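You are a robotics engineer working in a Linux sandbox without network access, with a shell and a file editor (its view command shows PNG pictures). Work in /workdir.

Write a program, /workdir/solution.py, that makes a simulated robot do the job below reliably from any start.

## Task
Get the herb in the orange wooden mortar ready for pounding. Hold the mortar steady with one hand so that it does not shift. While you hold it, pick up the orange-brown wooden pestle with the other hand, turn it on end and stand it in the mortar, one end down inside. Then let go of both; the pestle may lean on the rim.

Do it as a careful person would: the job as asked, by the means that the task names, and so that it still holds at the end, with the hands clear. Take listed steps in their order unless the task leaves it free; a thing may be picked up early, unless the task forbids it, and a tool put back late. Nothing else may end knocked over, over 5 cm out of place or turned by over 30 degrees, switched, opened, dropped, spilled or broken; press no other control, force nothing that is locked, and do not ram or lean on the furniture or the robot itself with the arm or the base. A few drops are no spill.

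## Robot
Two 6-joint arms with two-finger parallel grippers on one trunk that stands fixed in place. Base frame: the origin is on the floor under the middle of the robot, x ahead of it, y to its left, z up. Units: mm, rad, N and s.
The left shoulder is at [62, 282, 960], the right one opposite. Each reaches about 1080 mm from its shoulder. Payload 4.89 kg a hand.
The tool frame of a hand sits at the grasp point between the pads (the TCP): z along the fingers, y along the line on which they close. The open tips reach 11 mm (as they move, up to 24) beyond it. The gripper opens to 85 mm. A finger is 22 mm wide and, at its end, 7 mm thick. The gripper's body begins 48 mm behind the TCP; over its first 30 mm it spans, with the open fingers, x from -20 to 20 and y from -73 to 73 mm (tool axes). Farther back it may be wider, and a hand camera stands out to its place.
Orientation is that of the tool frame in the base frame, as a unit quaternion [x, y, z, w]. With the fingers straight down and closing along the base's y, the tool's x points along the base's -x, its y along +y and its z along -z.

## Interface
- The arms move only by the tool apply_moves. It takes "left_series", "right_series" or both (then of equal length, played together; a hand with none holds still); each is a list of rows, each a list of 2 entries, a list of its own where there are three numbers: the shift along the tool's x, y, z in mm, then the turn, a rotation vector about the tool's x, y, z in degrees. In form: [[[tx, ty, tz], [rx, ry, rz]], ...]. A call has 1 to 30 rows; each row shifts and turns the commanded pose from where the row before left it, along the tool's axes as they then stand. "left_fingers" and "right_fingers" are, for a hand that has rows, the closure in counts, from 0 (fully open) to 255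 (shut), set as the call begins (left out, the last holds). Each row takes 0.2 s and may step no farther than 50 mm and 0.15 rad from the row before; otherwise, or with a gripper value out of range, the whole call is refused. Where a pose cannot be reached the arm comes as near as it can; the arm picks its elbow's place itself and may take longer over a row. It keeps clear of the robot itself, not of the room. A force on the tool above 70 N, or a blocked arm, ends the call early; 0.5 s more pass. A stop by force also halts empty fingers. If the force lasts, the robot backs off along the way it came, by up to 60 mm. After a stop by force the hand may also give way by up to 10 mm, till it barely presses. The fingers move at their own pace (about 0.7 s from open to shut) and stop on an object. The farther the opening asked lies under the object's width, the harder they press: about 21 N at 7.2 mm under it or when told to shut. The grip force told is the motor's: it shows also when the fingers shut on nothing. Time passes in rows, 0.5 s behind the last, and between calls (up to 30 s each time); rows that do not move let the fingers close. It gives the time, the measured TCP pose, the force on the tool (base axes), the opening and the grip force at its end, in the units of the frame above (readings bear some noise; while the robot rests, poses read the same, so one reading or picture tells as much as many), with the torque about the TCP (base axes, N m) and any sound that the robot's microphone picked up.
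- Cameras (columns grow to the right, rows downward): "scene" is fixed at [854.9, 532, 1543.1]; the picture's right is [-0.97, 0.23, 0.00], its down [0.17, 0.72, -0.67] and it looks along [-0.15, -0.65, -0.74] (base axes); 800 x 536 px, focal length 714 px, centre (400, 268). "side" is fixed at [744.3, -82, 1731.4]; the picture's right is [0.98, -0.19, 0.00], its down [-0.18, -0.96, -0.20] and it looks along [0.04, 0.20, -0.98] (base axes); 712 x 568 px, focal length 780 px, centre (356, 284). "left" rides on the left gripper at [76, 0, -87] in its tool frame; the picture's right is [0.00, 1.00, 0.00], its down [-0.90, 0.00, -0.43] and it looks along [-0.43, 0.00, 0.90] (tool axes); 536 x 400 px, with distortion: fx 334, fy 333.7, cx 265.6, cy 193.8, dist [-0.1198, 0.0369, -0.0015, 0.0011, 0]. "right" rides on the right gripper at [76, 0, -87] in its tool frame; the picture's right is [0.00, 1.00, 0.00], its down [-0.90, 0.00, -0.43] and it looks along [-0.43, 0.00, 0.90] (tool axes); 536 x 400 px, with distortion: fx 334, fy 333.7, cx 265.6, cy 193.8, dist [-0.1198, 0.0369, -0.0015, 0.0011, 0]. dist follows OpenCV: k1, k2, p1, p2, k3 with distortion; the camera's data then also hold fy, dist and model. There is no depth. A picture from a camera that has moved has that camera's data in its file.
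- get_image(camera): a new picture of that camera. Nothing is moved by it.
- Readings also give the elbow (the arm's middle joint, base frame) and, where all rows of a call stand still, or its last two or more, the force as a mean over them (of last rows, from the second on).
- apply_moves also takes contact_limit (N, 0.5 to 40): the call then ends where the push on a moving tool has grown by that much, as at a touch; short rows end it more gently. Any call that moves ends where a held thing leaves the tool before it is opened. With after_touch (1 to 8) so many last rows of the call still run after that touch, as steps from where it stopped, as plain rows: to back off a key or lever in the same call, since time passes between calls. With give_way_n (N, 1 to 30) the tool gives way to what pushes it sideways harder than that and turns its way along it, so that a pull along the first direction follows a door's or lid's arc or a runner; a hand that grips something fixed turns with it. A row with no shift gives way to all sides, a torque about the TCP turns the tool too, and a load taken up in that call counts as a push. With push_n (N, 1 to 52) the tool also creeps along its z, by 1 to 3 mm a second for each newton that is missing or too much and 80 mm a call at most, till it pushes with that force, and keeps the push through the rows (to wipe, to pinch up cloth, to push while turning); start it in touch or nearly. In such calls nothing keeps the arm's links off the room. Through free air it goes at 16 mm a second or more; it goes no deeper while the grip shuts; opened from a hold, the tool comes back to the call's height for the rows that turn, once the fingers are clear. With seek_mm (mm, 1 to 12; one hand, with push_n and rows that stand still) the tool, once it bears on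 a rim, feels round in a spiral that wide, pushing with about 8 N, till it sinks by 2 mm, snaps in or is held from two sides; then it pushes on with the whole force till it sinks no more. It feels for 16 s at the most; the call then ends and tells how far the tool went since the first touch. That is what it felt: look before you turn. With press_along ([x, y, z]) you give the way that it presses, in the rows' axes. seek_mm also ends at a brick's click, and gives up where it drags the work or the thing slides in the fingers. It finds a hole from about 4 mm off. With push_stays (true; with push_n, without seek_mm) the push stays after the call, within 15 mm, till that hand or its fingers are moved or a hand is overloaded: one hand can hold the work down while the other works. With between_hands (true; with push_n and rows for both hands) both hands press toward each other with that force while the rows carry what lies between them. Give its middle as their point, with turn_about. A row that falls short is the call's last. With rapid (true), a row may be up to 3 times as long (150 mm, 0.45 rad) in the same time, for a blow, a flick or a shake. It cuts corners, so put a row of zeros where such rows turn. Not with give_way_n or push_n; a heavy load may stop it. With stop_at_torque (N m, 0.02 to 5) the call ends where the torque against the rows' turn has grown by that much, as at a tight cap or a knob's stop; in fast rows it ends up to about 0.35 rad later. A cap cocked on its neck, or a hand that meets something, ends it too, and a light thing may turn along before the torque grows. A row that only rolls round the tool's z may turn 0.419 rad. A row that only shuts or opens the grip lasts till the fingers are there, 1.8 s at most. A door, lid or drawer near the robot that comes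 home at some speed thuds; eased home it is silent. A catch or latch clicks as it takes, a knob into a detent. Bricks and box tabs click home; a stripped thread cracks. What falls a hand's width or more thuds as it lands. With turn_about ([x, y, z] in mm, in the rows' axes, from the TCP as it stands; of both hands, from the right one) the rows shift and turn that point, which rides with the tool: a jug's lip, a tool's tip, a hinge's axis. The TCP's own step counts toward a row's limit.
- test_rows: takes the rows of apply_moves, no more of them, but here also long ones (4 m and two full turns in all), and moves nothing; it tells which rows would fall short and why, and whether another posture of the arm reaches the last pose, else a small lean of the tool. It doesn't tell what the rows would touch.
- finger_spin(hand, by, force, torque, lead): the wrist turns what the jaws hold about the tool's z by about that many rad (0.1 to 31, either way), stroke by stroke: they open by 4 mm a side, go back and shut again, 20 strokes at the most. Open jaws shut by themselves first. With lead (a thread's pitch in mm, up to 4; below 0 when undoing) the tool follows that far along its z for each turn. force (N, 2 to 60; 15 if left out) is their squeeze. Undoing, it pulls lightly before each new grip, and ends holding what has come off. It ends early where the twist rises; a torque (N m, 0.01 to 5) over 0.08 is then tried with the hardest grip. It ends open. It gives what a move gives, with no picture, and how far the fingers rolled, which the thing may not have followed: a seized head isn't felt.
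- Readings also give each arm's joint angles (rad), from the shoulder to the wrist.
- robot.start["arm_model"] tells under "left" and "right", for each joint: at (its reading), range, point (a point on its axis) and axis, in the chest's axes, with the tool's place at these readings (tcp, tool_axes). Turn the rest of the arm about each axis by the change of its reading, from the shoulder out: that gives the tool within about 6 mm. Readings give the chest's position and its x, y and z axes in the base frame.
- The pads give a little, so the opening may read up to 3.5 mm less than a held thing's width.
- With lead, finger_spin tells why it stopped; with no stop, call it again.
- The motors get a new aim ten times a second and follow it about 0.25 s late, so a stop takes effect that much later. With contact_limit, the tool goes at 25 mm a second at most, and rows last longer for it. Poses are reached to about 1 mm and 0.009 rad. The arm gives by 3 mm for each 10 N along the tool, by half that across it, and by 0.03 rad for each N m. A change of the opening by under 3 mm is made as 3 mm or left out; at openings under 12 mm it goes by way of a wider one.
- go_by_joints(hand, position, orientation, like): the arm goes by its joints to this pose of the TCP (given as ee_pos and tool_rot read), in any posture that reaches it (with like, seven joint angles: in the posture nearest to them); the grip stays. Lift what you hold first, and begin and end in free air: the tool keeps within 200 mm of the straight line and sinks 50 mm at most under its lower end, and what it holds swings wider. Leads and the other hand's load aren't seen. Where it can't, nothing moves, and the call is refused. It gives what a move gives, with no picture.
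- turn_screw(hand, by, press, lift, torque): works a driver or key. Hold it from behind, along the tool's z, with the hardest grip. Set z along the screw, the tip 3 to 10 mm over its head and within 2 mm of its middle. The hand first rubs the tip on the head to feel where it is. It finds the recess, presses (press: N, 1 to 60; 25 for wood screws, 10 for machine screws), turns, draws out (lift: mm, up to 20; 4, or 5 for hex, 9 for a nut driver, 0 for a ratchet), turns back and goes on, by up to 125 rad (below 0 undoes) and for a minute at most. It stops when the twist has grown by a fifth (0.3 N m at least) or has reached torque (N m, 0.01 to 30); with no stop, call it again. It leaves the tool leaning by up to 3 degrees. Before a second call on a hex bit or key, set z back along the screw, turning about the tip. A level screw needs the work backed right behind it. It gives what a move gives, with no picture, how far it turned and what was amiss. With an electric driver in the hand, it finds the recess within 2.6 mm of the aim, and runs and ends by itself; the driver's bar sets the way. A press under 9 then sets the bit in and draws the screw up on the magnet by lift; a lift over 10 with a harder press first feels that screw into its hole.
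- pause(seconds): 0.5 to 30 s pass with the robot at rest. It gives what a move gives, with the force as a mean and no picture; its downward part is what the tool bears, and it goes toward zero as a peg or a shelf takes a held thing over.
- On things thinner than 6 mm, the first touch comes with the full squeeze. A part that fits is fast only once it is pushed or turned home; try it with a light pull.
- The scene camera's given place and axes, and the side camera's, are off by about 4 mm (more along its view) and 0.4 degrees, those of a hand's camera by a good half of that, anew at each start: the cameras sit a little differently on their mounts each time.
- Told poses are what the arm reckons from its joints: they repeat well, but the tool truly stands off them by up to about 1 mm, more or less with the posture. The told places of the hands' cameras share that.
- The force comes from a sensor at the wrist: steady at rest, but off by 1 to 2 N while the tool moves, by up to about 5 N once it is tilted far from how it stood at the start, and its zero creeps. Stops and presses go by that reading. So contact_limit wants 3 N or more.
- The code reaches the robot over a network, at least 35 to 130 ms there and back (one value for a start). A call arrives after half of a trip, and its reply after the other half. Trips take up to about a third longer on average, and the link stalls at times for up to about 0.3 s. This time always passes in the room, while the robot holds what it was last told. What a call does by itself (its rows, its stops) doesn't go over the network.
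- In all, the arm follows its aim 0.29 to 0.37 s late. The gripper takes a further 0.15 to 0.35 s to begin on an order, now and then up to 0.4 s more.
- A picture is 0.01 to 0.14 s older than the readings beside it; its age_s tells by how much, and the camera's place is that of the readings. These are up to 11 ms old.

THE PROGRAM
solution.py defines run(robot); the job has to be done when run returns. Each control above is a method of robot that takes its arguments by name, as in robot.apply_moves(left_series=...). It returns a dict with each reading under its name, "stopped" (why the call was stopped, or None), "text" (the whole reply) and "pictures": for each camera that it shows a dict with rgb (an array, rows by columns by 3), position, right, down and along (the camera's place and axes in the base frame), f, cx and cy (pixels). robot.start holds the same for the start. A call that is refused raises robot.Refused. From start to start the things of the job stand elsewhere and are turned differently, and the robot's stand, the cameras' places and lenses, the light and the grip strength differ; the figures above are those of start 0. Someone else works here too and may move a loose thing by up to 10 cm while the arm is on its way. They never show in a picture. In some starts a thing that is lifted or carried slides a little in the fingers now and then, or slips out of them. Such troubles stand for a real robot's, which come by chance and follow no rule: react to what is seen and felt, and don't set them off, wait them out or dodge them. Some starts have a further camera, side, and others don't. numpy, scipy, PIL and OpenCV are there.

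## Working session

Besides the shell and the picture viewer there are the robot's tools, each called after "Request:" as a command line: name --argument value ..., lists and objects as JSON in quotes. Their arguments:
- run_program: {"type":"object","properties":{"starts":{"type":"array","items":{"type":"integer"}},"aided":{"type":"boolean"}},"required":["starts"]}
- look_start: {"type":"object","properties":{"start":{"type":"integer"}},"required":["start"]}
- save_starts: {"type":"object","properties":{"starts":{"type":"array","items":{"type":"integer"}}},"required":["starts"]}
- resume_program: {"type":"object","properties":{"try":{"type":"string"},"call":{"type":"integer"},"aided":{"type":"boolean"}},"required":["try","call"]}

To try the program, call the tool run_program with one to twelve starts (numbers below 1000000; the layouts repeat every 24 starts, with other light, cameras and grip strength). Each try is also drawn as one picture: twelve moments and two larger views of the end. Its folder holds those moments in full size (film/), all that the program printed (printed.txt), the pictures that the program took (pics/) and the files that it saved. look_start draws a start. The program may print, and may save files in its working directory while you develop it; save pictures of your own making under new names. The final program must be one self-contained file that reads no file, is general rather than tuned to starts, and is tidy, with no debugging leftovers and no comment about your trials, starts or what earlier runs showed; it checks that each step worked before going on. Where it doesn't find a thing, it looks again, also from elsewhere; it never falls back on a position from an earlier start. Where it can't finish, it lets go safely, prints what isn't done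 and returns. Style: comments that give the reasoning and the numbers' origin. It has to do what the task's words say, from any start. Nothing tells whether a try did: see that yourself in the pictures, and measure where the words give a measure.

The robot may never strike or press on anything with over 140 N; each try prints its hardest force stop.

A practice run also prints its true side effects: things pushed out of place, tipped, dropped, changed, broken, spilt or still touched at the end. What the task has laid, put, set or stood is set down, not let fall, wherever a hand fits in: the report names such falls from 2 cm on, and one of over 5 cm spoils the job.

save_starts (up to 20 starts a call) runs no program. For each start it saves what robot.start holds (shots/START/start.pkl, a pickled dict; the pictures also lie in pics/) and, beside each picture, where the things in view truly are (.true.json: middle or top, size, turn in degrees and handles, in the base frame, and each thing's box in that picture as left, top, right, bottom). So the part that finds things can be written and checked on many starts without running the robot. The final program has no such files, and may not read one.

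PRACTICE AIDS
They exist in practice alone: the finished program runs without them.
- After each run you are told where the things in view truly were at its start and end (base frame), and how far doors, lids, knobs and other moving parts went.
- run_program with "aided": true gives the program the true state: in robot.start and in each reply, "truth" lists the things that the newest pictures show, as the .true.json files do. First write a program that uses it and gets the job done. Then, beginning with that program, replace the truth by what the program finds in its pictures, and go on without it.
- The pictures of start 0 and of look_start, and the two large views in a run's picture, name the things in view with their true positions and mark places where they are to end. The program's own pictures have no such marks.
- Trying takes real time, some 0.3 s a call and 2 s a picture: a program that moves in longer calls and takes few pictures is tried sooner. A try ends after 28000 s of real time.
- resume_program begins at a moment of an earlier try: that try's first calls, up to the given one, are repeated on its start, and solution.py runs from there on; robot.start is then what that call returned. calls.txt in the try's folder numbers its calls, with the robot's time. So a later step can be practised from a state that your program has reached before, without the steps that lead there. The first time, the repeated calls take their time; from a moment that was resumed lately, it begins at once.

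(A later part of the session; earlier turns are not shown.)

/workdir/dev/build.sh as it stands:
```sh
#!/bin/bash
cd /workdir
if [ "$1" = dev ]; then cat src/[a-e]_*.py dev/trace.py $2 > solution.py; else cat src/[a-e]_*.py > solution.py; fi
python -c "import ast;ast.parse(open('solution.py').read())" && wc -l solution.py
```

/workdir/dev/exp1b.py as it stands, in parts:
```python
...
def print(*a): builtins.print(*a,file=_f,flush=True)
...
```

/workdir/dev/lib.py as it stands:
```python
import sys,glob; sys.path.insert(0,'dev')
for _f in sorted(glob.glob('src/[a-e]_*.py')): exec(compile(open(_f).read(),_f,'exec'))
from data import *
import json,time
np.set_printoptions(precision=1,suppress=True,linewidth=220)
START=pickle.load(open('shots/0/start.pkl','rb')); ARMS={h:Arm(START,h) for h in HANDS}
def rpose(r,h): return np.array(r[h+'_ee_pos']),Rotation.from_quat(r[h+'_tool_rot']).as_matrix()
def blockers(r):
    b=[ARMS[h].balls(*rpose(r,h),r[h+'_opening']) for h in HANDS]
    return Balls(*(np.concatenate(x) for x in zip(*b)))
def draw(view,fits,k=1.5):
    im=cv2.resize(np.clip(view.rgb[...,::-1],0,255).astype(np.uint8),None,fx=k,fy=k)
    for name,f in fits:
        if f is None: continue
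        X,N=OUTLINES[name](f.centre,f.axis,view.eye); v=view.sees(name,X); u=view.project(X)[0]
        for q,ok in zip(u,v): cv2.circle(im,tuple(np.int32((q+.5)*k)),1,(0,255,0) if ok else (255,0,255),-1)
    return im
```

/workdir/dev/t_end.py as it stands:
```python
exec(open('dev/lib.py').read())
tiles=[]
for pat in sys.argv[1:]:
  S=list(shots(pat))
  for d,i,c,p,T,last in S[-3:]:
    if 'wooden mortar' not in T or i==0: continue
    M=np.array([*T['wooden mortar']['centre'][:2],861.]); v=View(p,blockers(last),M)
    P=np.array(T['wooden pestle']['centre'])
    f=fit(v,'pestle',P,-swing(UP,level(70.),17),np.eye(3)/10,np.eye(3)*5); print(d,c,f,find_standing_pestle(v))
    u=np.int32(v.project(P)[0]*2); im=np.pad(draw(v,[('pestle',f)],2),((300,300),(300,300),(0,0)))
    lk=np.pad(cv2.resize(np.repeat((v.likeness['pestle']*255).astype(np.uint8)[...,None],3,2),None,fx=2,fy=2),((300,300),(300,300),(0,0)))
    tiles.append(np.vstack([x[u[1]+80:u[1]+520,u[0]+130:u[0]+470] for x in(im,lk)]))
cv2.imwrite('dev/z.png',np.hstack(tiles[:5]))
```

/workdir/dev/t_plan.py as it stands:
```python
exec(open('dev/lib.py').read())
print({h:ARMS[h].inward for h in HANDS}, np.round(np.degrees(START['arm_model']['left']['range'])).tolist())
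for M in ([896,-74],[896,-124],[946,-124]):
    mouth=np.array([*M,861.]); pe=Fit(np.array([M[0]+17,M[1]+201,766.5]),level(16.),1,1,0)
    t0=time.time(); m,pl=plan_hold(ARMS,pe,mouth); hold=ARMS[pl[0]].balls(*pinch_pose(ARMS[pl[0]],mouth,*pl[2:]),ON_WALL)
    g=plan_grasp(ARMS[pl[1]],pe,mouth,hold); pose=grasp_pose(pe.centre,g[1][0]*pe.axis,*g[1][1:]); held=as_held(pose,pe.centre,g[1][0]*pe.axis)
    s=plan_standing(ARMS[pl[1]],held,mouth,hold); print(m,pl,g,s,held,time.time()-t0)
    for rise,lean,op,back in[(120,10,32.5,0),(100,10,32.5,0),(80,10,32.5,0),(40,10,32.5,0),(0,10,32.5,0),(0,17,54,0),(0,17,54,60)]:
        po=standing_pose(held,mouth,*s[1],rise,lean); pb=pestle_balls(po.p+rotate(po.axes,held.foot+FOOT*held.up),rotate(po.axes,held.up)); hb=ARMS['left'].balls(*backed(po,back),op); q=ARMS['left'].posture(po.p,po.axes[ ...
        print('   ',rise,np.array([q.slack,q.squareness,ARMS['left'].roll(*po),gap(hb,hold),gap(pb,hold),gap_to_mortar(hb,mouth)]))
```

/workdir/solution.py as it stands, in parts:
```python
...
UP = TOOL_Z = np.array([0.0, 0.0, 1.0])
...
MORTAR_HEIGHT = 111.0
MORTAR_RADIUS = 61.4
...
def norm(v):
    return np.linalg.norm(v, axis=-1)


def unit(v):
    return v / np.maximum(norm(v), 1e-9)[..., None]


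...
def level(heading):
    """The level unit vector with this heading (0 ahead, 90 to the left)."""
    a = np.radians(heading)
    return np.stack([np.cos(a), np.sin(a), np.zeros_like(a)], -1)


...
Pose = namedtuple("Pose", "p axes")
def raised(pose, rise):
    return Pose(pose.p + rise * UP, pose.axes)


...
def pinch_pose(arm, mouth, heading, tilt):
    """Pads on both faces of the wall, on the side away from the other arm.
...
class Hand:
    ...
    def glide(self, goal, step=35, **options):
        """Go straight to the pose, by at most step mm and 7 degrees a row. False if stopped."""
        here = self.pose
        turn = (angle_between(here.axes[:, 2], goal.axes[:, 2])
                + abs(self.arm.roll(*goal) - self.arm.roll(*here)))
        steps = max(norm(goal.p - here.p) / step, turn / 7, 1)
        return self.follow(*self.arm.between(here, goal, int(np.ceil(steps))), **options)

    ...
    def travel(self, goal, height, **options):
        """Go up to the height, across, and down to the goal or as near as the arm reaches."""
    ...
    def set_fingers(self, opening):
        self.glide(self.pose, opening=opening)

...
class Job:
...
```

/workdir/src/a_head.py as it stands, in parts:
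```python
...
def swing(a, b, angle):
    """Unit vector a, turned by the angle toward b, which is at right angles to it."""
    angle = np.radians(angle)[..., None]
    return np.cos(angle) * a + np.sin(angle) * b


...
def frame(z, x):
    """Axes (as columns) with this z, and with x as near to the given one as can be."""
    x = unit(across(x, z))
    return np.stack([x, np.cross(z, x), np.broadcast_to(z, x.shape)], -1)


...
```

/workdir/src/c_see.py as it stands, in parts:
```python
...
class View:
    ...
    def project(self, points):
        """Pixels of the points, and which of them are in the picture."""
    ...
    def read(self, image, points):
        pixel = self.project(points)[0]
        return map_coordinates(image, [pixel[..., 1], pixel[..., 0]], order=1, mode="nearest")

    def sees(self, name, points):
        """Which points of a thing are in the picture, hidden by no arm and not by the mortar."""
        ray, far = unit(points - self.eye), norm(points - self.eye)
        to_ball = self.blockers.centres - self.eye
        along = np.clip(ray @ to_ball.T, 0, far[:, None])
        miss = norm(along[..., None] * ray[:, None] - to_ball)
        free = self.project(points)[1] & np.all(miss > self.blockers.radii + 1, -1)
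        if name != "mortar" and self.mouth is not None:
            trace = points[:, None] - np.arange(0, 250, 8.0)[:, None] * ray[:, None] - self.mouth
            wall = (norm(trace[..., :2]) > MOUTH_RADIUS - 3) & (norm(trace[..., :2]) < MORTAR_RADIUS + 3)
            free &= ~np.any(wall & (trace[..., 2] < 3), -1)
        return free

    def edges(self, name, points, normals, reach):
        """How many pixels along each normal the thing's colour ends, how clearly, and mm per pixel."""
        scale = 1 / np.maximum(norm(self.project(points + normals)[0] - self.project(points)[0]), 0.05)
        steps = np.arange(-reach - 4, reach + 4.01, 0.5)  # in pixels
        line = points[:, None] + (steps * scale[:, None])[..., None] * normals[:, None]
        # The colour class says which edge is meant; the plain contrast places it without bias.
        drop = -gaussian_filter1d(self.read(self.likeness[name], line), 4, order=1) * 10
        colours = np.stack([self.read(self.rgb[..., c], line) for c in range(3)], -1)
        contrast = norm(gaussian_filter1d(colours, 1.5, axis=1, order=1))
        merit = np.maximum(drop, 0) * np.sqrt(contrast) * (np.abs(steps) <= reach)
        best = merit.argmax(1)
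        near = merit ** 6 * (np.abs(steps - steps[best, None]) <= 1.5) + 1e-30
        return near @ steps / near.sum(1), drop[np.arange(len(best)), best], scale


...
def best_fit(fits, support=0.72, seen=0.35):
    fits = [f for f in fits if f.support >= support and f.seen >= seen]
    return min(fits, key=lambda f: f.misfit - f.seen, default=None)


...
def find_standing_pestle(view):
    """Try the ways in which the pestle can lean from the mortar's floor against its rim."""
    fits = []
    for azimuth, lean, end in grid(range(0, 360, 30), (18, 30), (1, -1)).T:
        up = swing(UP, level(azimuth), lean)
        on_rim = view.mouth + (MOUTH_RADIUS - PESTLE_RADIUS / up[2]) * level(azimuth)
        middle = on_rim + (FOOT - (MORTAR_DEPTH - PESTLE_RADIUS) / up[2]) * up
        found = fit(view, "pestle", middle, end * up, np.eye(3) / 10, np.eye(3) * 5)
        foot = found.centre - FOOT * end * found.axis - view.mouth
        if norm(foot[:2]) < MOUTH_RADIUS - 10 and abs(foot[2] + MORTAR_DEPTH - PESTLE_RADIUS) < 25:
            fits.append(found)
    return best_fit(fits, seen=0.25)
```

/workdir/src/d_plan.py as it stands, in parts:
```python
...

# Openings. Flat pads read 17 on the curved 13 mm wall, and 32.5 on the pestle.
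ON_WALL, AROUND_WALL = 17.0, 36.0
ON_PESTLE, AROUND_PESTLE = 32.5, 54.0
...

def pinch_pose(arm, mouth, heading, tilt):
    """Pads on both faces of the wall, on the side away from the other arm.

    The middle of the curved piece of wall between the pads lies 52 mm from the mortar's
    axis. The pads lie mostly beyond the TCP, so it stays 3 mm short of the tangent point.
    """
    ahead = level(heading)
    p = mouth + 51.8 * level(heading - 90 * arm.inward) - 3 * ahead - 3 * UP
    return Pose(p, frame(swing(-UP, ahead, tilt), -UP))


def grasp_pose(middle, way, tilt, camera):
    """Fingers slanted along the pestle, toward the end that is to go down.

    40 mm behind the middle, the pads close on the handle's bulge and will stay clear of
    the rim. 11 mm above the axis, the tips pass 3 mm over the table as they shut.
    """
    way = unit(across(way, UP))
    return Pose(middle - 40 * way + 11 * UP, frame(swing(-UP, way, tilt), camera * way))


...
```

View /workdir/dev/z.png

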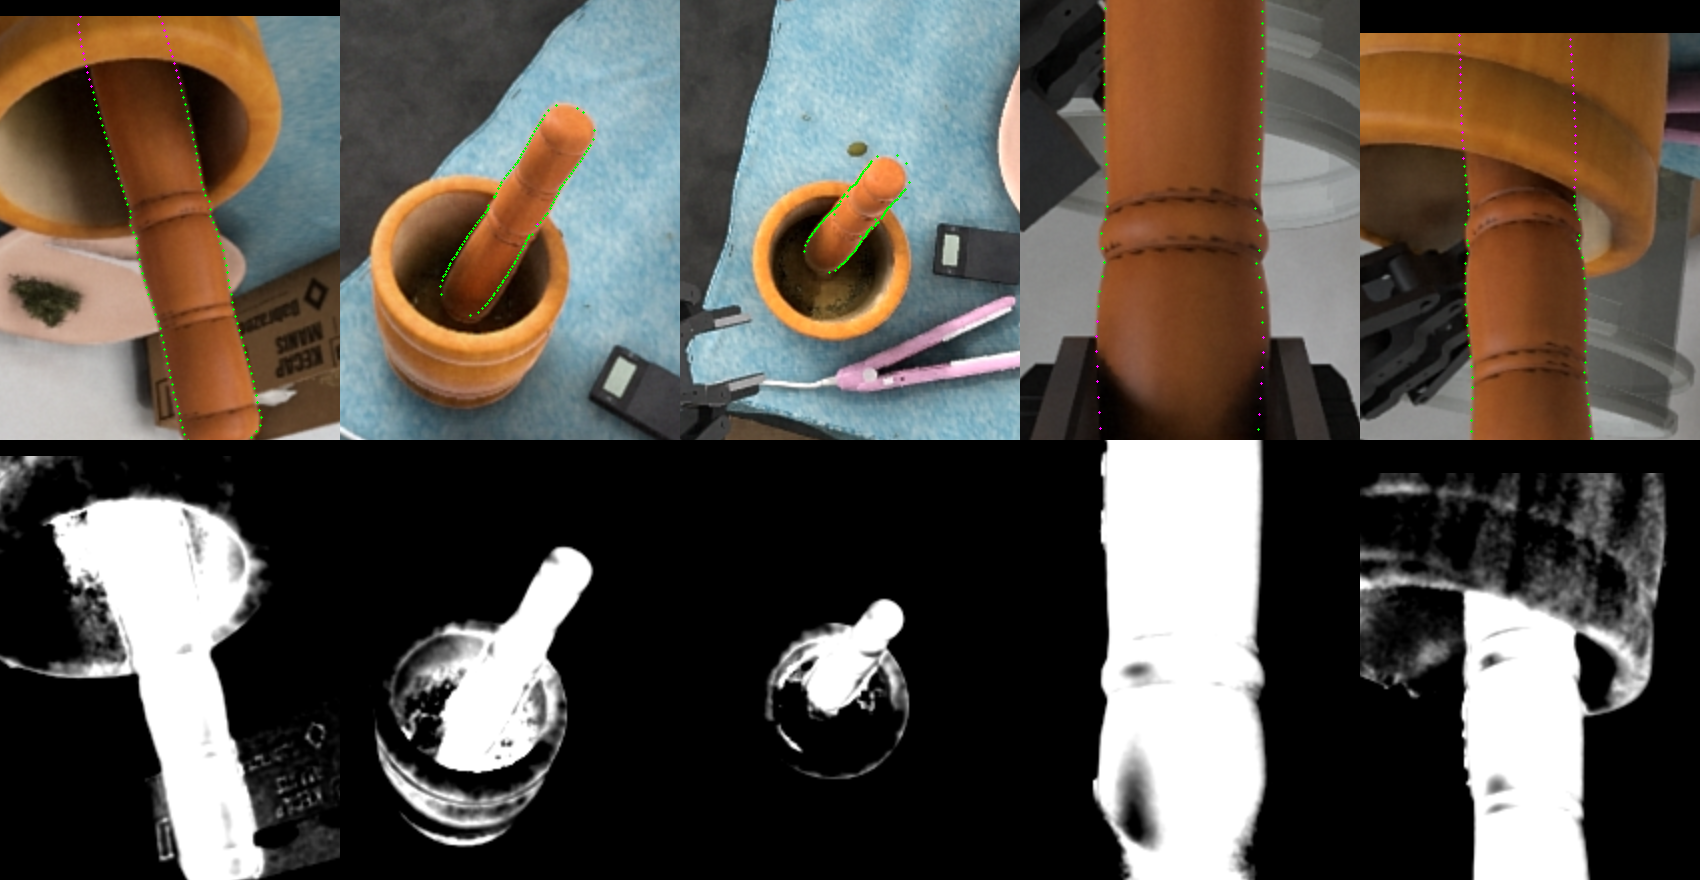

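```bash
cd /workdir && python - <<'EOF'
s=open('/workdir/src/c_see.py').read()
old=s[s.index('    def sees(self'):s.index("    def edges(")]
new='''    def sees(self, name, points):
        """Which points of a thing are in the picture, and clear of the arms and the mortar."""
        ray, far = unit(points - self.eye), norm(points - self.eye)
        to_ball = self.blockers.centres - self.eye
        along = np.clip(ray @ to_ball.T, 0, far[:, None])
        miss = norm(along[..., None] * ray[:, None] - to_ball)
        free = self.project(points)[1] & np.all(miss > self.blockers.radii + 1, -1)
        if name == "pestle" and self.mouth is not None:
            # In front the mortar hides the pestle; behind, it has too much the same colour.
            trace = points[:, None] + np.arange(-250, 250, 6.0)[:, None] * ray[:, None] - self.mouth
            free &= ~np.any((norm(trace[..., :2]) < MORTAR_RADIUS + 2)
                            & (trace[..., 2] < 2) & (trace[..., 2] > -MORTAR_HEIGHT), -1)
        return free

'''
s=s.replace(old,new).replace("return best_fit(fits, seen=0.25)","return best_fit(fits, seen=0.2)")
open('/workdir/src/c_see.py','w').write(s)
EOF
python dev/t_end.py runs/008_start44 runs/008_start4 runs/008_start3 runs/008_start41| sed 's/Fit.*Fit/Fit/; s/np.float64//g'
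cat > dev/exp3.py <<'EOF'


def run(robot):
    out=open('out.txt','w')
    job=Job(robot); hand=job.hands['right']; heading=32.
    T={x['name']:x for x in robot.start['truth']}
    M=np.array([*T['wooden mortar']['centre'][:2],861.])
    hand.travel(raised(pinch_pose(hand.arm,M,heading,48),45),980,opening=36)
    def pic():
        r=robot.get_image(camera='right'); t=[x for x in r['truth'] if x['name']=='wooden mortar'][0]
        return cv2.cvtColor(np.asarray(r['pictures']['right']['rgb']),cv2.COLOR_RGB2GRAY).astype(np.float32),t
    def force():
        r=robot.pause(seconds=1); return np.array(r['right_wrist_force']),np.array(r['right_wrist_torque'])
    M=M+[-.5,-1,0]
    for dz,roll,dr in [(0,0,0),(0,0,0),(4,0,0),(-4,0,0),(0,2,0),(0,-2,0),(4,2,0),(4,-2,0),(0,0,1.5),(0,0,-1.5),(7,0,0)]:
        p,R=pinch_pose(hand.arm,M,heading,48); R=Rotation.from_rotvec(np.radians(roll)*level(heading)).as_matrix()@R
        hand.glide(Pose(p+dz*UP+dr*level(heading-90),R),step=8,touch=5)
        a,t0=pic(); f0,q0=force(); hand.set_fingers(0); b,t1=pic(); f1,q1=force(); o=hand.opening; hand.set_fingers(34); c,t2=pic()
        res=[]
        for u,v in((a,b),(b,c)):
            mask=np.zeros(a.shape,np.uint8); mask[5:275,290:525]=1; mask[275:330,460:525]=1
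            W=np.eye(2,3,dtype=np.float32)
            try: _,W=cv2.findTransformECC(u,v,W,cv2.MOTION_EUCLIDEAN,(3,100,1e-6),mask,5)
            except Exception: pass
            res+=[np.degrees(W[1,0]),*(W@[300,280,1]-[300,280])]
        print((dz,roll,dr),'open',o,'close/release (deg,du,dv)',np.round(res,2),'dF',np.round(f1-f0,1),'dT',np.round(q1-q0,2),t1['centre'],t1['tilt'],t2['centre'],t2['yaw'],file=out,flush=True)
        M=M+np.array([*(np.array(t2['centre'])-t0['centre'])[:2],0])
EOF
cat src/[a-e]_*.py dev/exp3.py > solution.py
```

```text
runs/008_start44 right Fit(centre=array([950. , -91.9, 868.3]), axis=array([-0.1, -0.3, -1. ]), support=(0.9701492537313433), seen=(0.47101449275362317), misfit=(0.3969506597812934))
runs/008_start44 scene Fit(centre=array([947.8, -88.3, 860.6]), axis=array([-0.1, -0.4, -0.9]), support=(1.0), seen=(0.375), misfit=(0.25516855472122035))
runs/008_start44 side Fit(centre=array([950.3, -90. , 866.6]), axis=array([-0.1, -0.3, -0.9]), support=(0.9629629629629629), seen=(0.20967741935483872), misfit=(0.22663484881311205))
runs/008_start4 left Fit(centre=array([ 902. , -109.7,  887.4]), axis=array([0.1, 0. , 1. ]), support=(0.9130434782608695), seen=(0.328125), misfit=(0.4769831994681056))
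runs/008_start4 left Fit(centre=array([912.3, -98.5, 874.8]), axis=array([-0.1, -0.3, -0.9]), support=(0.9682539682539683), seen=(0.4485294117647059), misfit=(0.3469096545554365))
runs/008_start4 right Fit(centre=array([919.6, -88.5, 868.4]), axis=array([-0.1, -0.2, -1. ]), support=(0.9855072463768116), seen=(0.4927536231884058), misfit=(0.341072086806217))
runs/008_start3 left Fit(centre=array([902.1, -63.1, 877.2]), axis=array([0.1, 0.1, 1. ]), support=(0.9473684210526315), seen=(0.2857142857142857), misfit=(0.2838624203176642))
runs/008_start3 left Fit(centre=array([913.3, -49.5, 875.7]), axis=array([-0.1, -0.3, -1. ]), support=(0.9701492537313433), seen=(0.47794117647058826), misfit=(0.41533947929686366))
runs/008_start3 right Fit(centre=array([919.1, -49.7, 850.5]), axis=array([-0.3, -0.4, -0.9]), support=(0.9454545454545454), seen=(0.3880597014925373), misfit=(0.3677224135149374))
runs/008_start41 left Fit(centre=array([950.8, -98.3, 986.8]), axis=array([-0. , -0.1, -1. ]), support=(0.8658536585365854), seen=(0.5461538461538461), misfit=(0.6935374080922226)) None
runs/008_start41 left Fit(centre=array([953.5, -96.5, 876. ]), axis=array([ 0. , -0.4, -0.9]), support=(0.9491525423728814), seen=(0.42424242424242425), misfit=(0.40759041518692407))
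runs/008_start41 right Fit(centre=array([955.7, -91. , 863.8]), axis=array([ 0. , -0.2, -1. ]), support=(0.921875), seen=(0.427536231884058), misfit=(0.4701504199357422))
```

Request:
run_program --starts '[3]' --aided true

```text
start 3: the program ran to its end; ended at 97 s after 90 calls; force stops 0; side effects: none; picture: runs/009_start3/film.png
truly, at the start (base frame, mm): wooden mortar middle [896.0, -74.0, 805.0], turned -90.0 degrees; wooden pestle middle [913.0, 127.0, 766.0], turned 16.0 degrees; mortar top [896.0, -74.0, 776.0], turned -90.0 degrees; sealer plug middle [625.0, -179.0, 654.0], turned 0.0 degrees; leaf bucket middle [993.0, -390.0, 758.0], turned -90.0 degrees
truly, at the end (base frame, mm): wooden mortar middle [900.0, -74.0, 805.0], turned -94.0 degrees; wooden pestle middle [913.0, 127.0, 766.0], turned 16.0 degrees; mortar top [900.0, -74.0, 776.0], turned -94.0 degrees; sealer power key middle [968.0, -152.0, 770.0], slid to -0.0 (shut 0.0, open 2.0); heat sealer middle [998.0, -131.0, 760.0], turned 24.0 degrees; sealer jaw middle [1006.0, -100.0, 760.0], turned to 14.7 degrees (shut 15.0, open 0.0); scale tare key middle [997.0, -51.0, 762.0], slid to -0.0 (shut 0.0, open 1.0); scale power key middle [992.0, -15.0, 762.0], slid to -0.0 (shut 0.0, open 1.0); pocket scale middle [1018.0, -30.0, 757.0], turned -83.0 degrees; filter bag pack middle [1122.0, -54.0, 754.0], turned -102.0 degrees; leaf bucket middle [993.0, -390.0, 758.0], turned -90.0 degrees; plastic spoon middle [1094.0, 103.0, 756.0], turned 97.0 degrees; pink plate middle [1125.0, 100.0, 761.0], turned -97.0 degrees; sealer plug middle [625.0, -179.0, 654.0], turned 0.0 degrees; sealer cord middle [720.0, -201.0, 535.0]; sealed sachet middle [1015.0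, 265.0, 796.0], turned -94.0 degrees
truly, parts that move: sealer jaw turns from 15 (shut) to 0 (open) degrees: 14.7 at the start, 14.7 to 14.7 on the way, 14.7 at the end; scale tare key slides from 0 (shut) to 1 (open) mm: -0 at the start, -0 to -0 on the way, -0 at the end; scale power key slides from 0 (shut) to 1 (open) mm: -0 at the start, -0 to -0 on the way, -0 at the end; sealer power key slides from 0 (shut) to 2 (open) mm: -0 at the start, -0 to -0 on the way, -0 at the end
```

```bash
cd /workdir && cat runs/009_start3/out.txt
```

```text
(0, 0, 0) open 16.8 close/release (deg,du,dv) [-0.36 -1.29 -0.54 -2.63 24.79  7.96] dF [-0.2  0.6  0.9] dT [0.11 0.12 0.  ] [896.0, -75.0, 805.0] 0 [896.0, -75.0, 805.0] -90.0
(0, 0, 0) open 16.8 close/release (deg,du,dv) [-0.55 -1.59  0.21 -3.38 21.98  8.26] dF [-0.5  1.1  0.1] dT [0.14 0.04 0.  ] [896.0, -76.0, 805.0] 0 [896.0, -76.0, 805.0] -90.0
(4, 0, 0) open 15.8 close/release (deg,du,dv) [  4.16 -10.85 -14.14   0.38  26.11  -2.18] dF [0.3 1.  0.5] dT [ 0.08  0.07 -0.02] [897.0, -75.0, 805.0] 0 [897.0, -75.0, 805.0] -91.0
(-4, 0, 0) open 17.5 close/release (deg,du,dv) [ -0.37 -10.09 -10.46  -1.62  36.93  13.57] dF [0.2 1.8 2. ] dT [ 0.26  0.23 -0.08] [895.0, -77.0, 806.0] 0 [896.0, -77.0, 805.0] -89.0
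(0, 2, 0) open 16.5 close/release (deg,du,dv) [-0.08 -0.39 -0.58 -0.93 21.46  0.42] dF [ 0.5 -0.3  0.4] dT [0.14 0.09 0.01] [896.0, -77.0, 805.0] 0 [896.0, -77.0, 805.0] -89.0
(0, -2, 0) open 17.2 close/release (deg,du,dv) [-1.01 -1.12  2.02 -2.53 25.97  8.39] dF [0.3 1.  1.7] dT [ 0.27  0.3  -0.06] [898.0, -77.0, 805.0] 0 [898.0, -77.0, 805.0] -90.0
(4, 2, 0) open 15.8 close/release (deg,du,dv) [ 1.29 -3.35 -6.08  0.86 25.65 -4.39] dF [ 0.2 -0.1  0.3] dT [0.07 0.05 0.01] [898.0, -77.0, 805.0] 0 [898.0, -77.0, 805.0] -90.0
(4, -2, 0) open 16.8 close/release (deg,du,dv) [  0.15 -25.6    0.56   0.24  24.35  -1.09] dF [0.1 0.3 0.3] dT [0.08 0.11 0.02] [899.0, -76.0, 805.0] 0 [899.0, -76.0, 805.0] -91.0
(0, 0, 1.5) open 16.8 close/release (deg,du,dv) [-0.84 -2.93  1.69 -1.55 26.73  5.18] dF [-0.3  1.3  0.7] dT [0.12 0.11 0.05] [900.0, -77.0, 805.0] 0 [900.0, -77.0, 805.0] -91.0
(0, 0, -1.5) open 16.8 close/release (deg,du,dv) [ 0.14  0.8  -1.21 -2.43 24.68  7.22] dF [ 0.7 -0.4  0.7] dT [ 0.09  0.06 -0.04] [899.0, -76.0, 805.0] 0 [899.0, -76.0, 805.0] -91.0
(7, 0, 0) open 15.5 close/release (deg,du,dv) [  8.04 -45.4  -37.64   1.05  25.85  -4.6 ] dF [-0.4 -0.9 -0.1] dT [ 0.06 -0.01  0.06] [900.0, -74.0, 805.0] 0 [900.0, -74.0, 805.0] -94.0
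```

```bash
cd /workdir && python - <<'EOF'
s=open('/workdir/src/d_plan.py').read()
old=s[s.index('def pinch_pose'):s.index("def grasp_pose")]
new='''def pinch_pose(arm, mouth, heading, tilt):
    """Pads on both faces of the wall, on the side away from the other arm.

    The middle of the curved piece of wall between the pads lies 52 mm from the mortar's
    axis. The pads lie mostly beyond the TCP, so it stays 3 mm short of the tangent point.
    The wall thickens inward lower down: a shallow pinch that leans 2 degrees that way
    does not rock the mortar.
    """
    ahead, outward = level(heading), level(heading - 90 * arm.inward)
    down = swing(-UP, -outward, 2)
    return Pose(mouth + 52 * outward - 3 * ahead, frame(swing(down, ahead, tilt), down))


'''
s=s.replace(old,new).replace("Flat pads read 17 on","Flat pads read 16 on").replace("ON_WALL, AROUND_WALL = 17.0, 36.0","ON_WALL, AROUND_WALL = 16.0, 36.0")
open('/workdir/src/d_plan.py','w').write(s)
EOF
python dev/t_plan.py | grep -v "^  "; dev/build.sh dev
```

```text
{'left': np.float64(-1.0), 'right': np.float64(1.0)} [[-170.0, 170.0], [-95.0, 112.0], [0.0, 0.0], [2.0, 164.0], [-66.0, 273.0], [-170.0, 170.0], [-175.0, 175.0]]
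0.8535897721639549 ('right', 'left', np.float64(32.48213792469113), 48) (np.float64(0.8535897721639549), (1, 40, 1)) (np.float64(1.0385120073385476), (np.float64(-70.58113888736357), np.float64(60.0))) Held(foot=array([86. ,  0. , 86.5]), up=array([-0.8,  0. , -0.6])) 0.48252391815185547
0.8535897721639549 ('right', 'left', np.float64(29.496293213320644), 48) (np.float64(0.8535897721639549), (1, 40, 1)) (np.float64(1.0357710435455205), (np.float64(-73.05482006569395), np.float64(60.0))) Held(foot=array([86. ,  0. , 86.5]), up=array([-0.8,  0. , -0.6])) 0.4661827087402344
0.8535897721639549 ('right', 'left', np.float64(28.472806423100515), 48) (np.float64(0.8535897721639549), (1, 40, 1)) (np.float64(0.962628440073318), (np.float64(-51.55159588297316), np.float64(60.0))) Held(foot=array([86. ,  0. , 86.5]), up=array([-0.8,  0. , -0.6])) 0.4645359516143799
1001 solution.py
```

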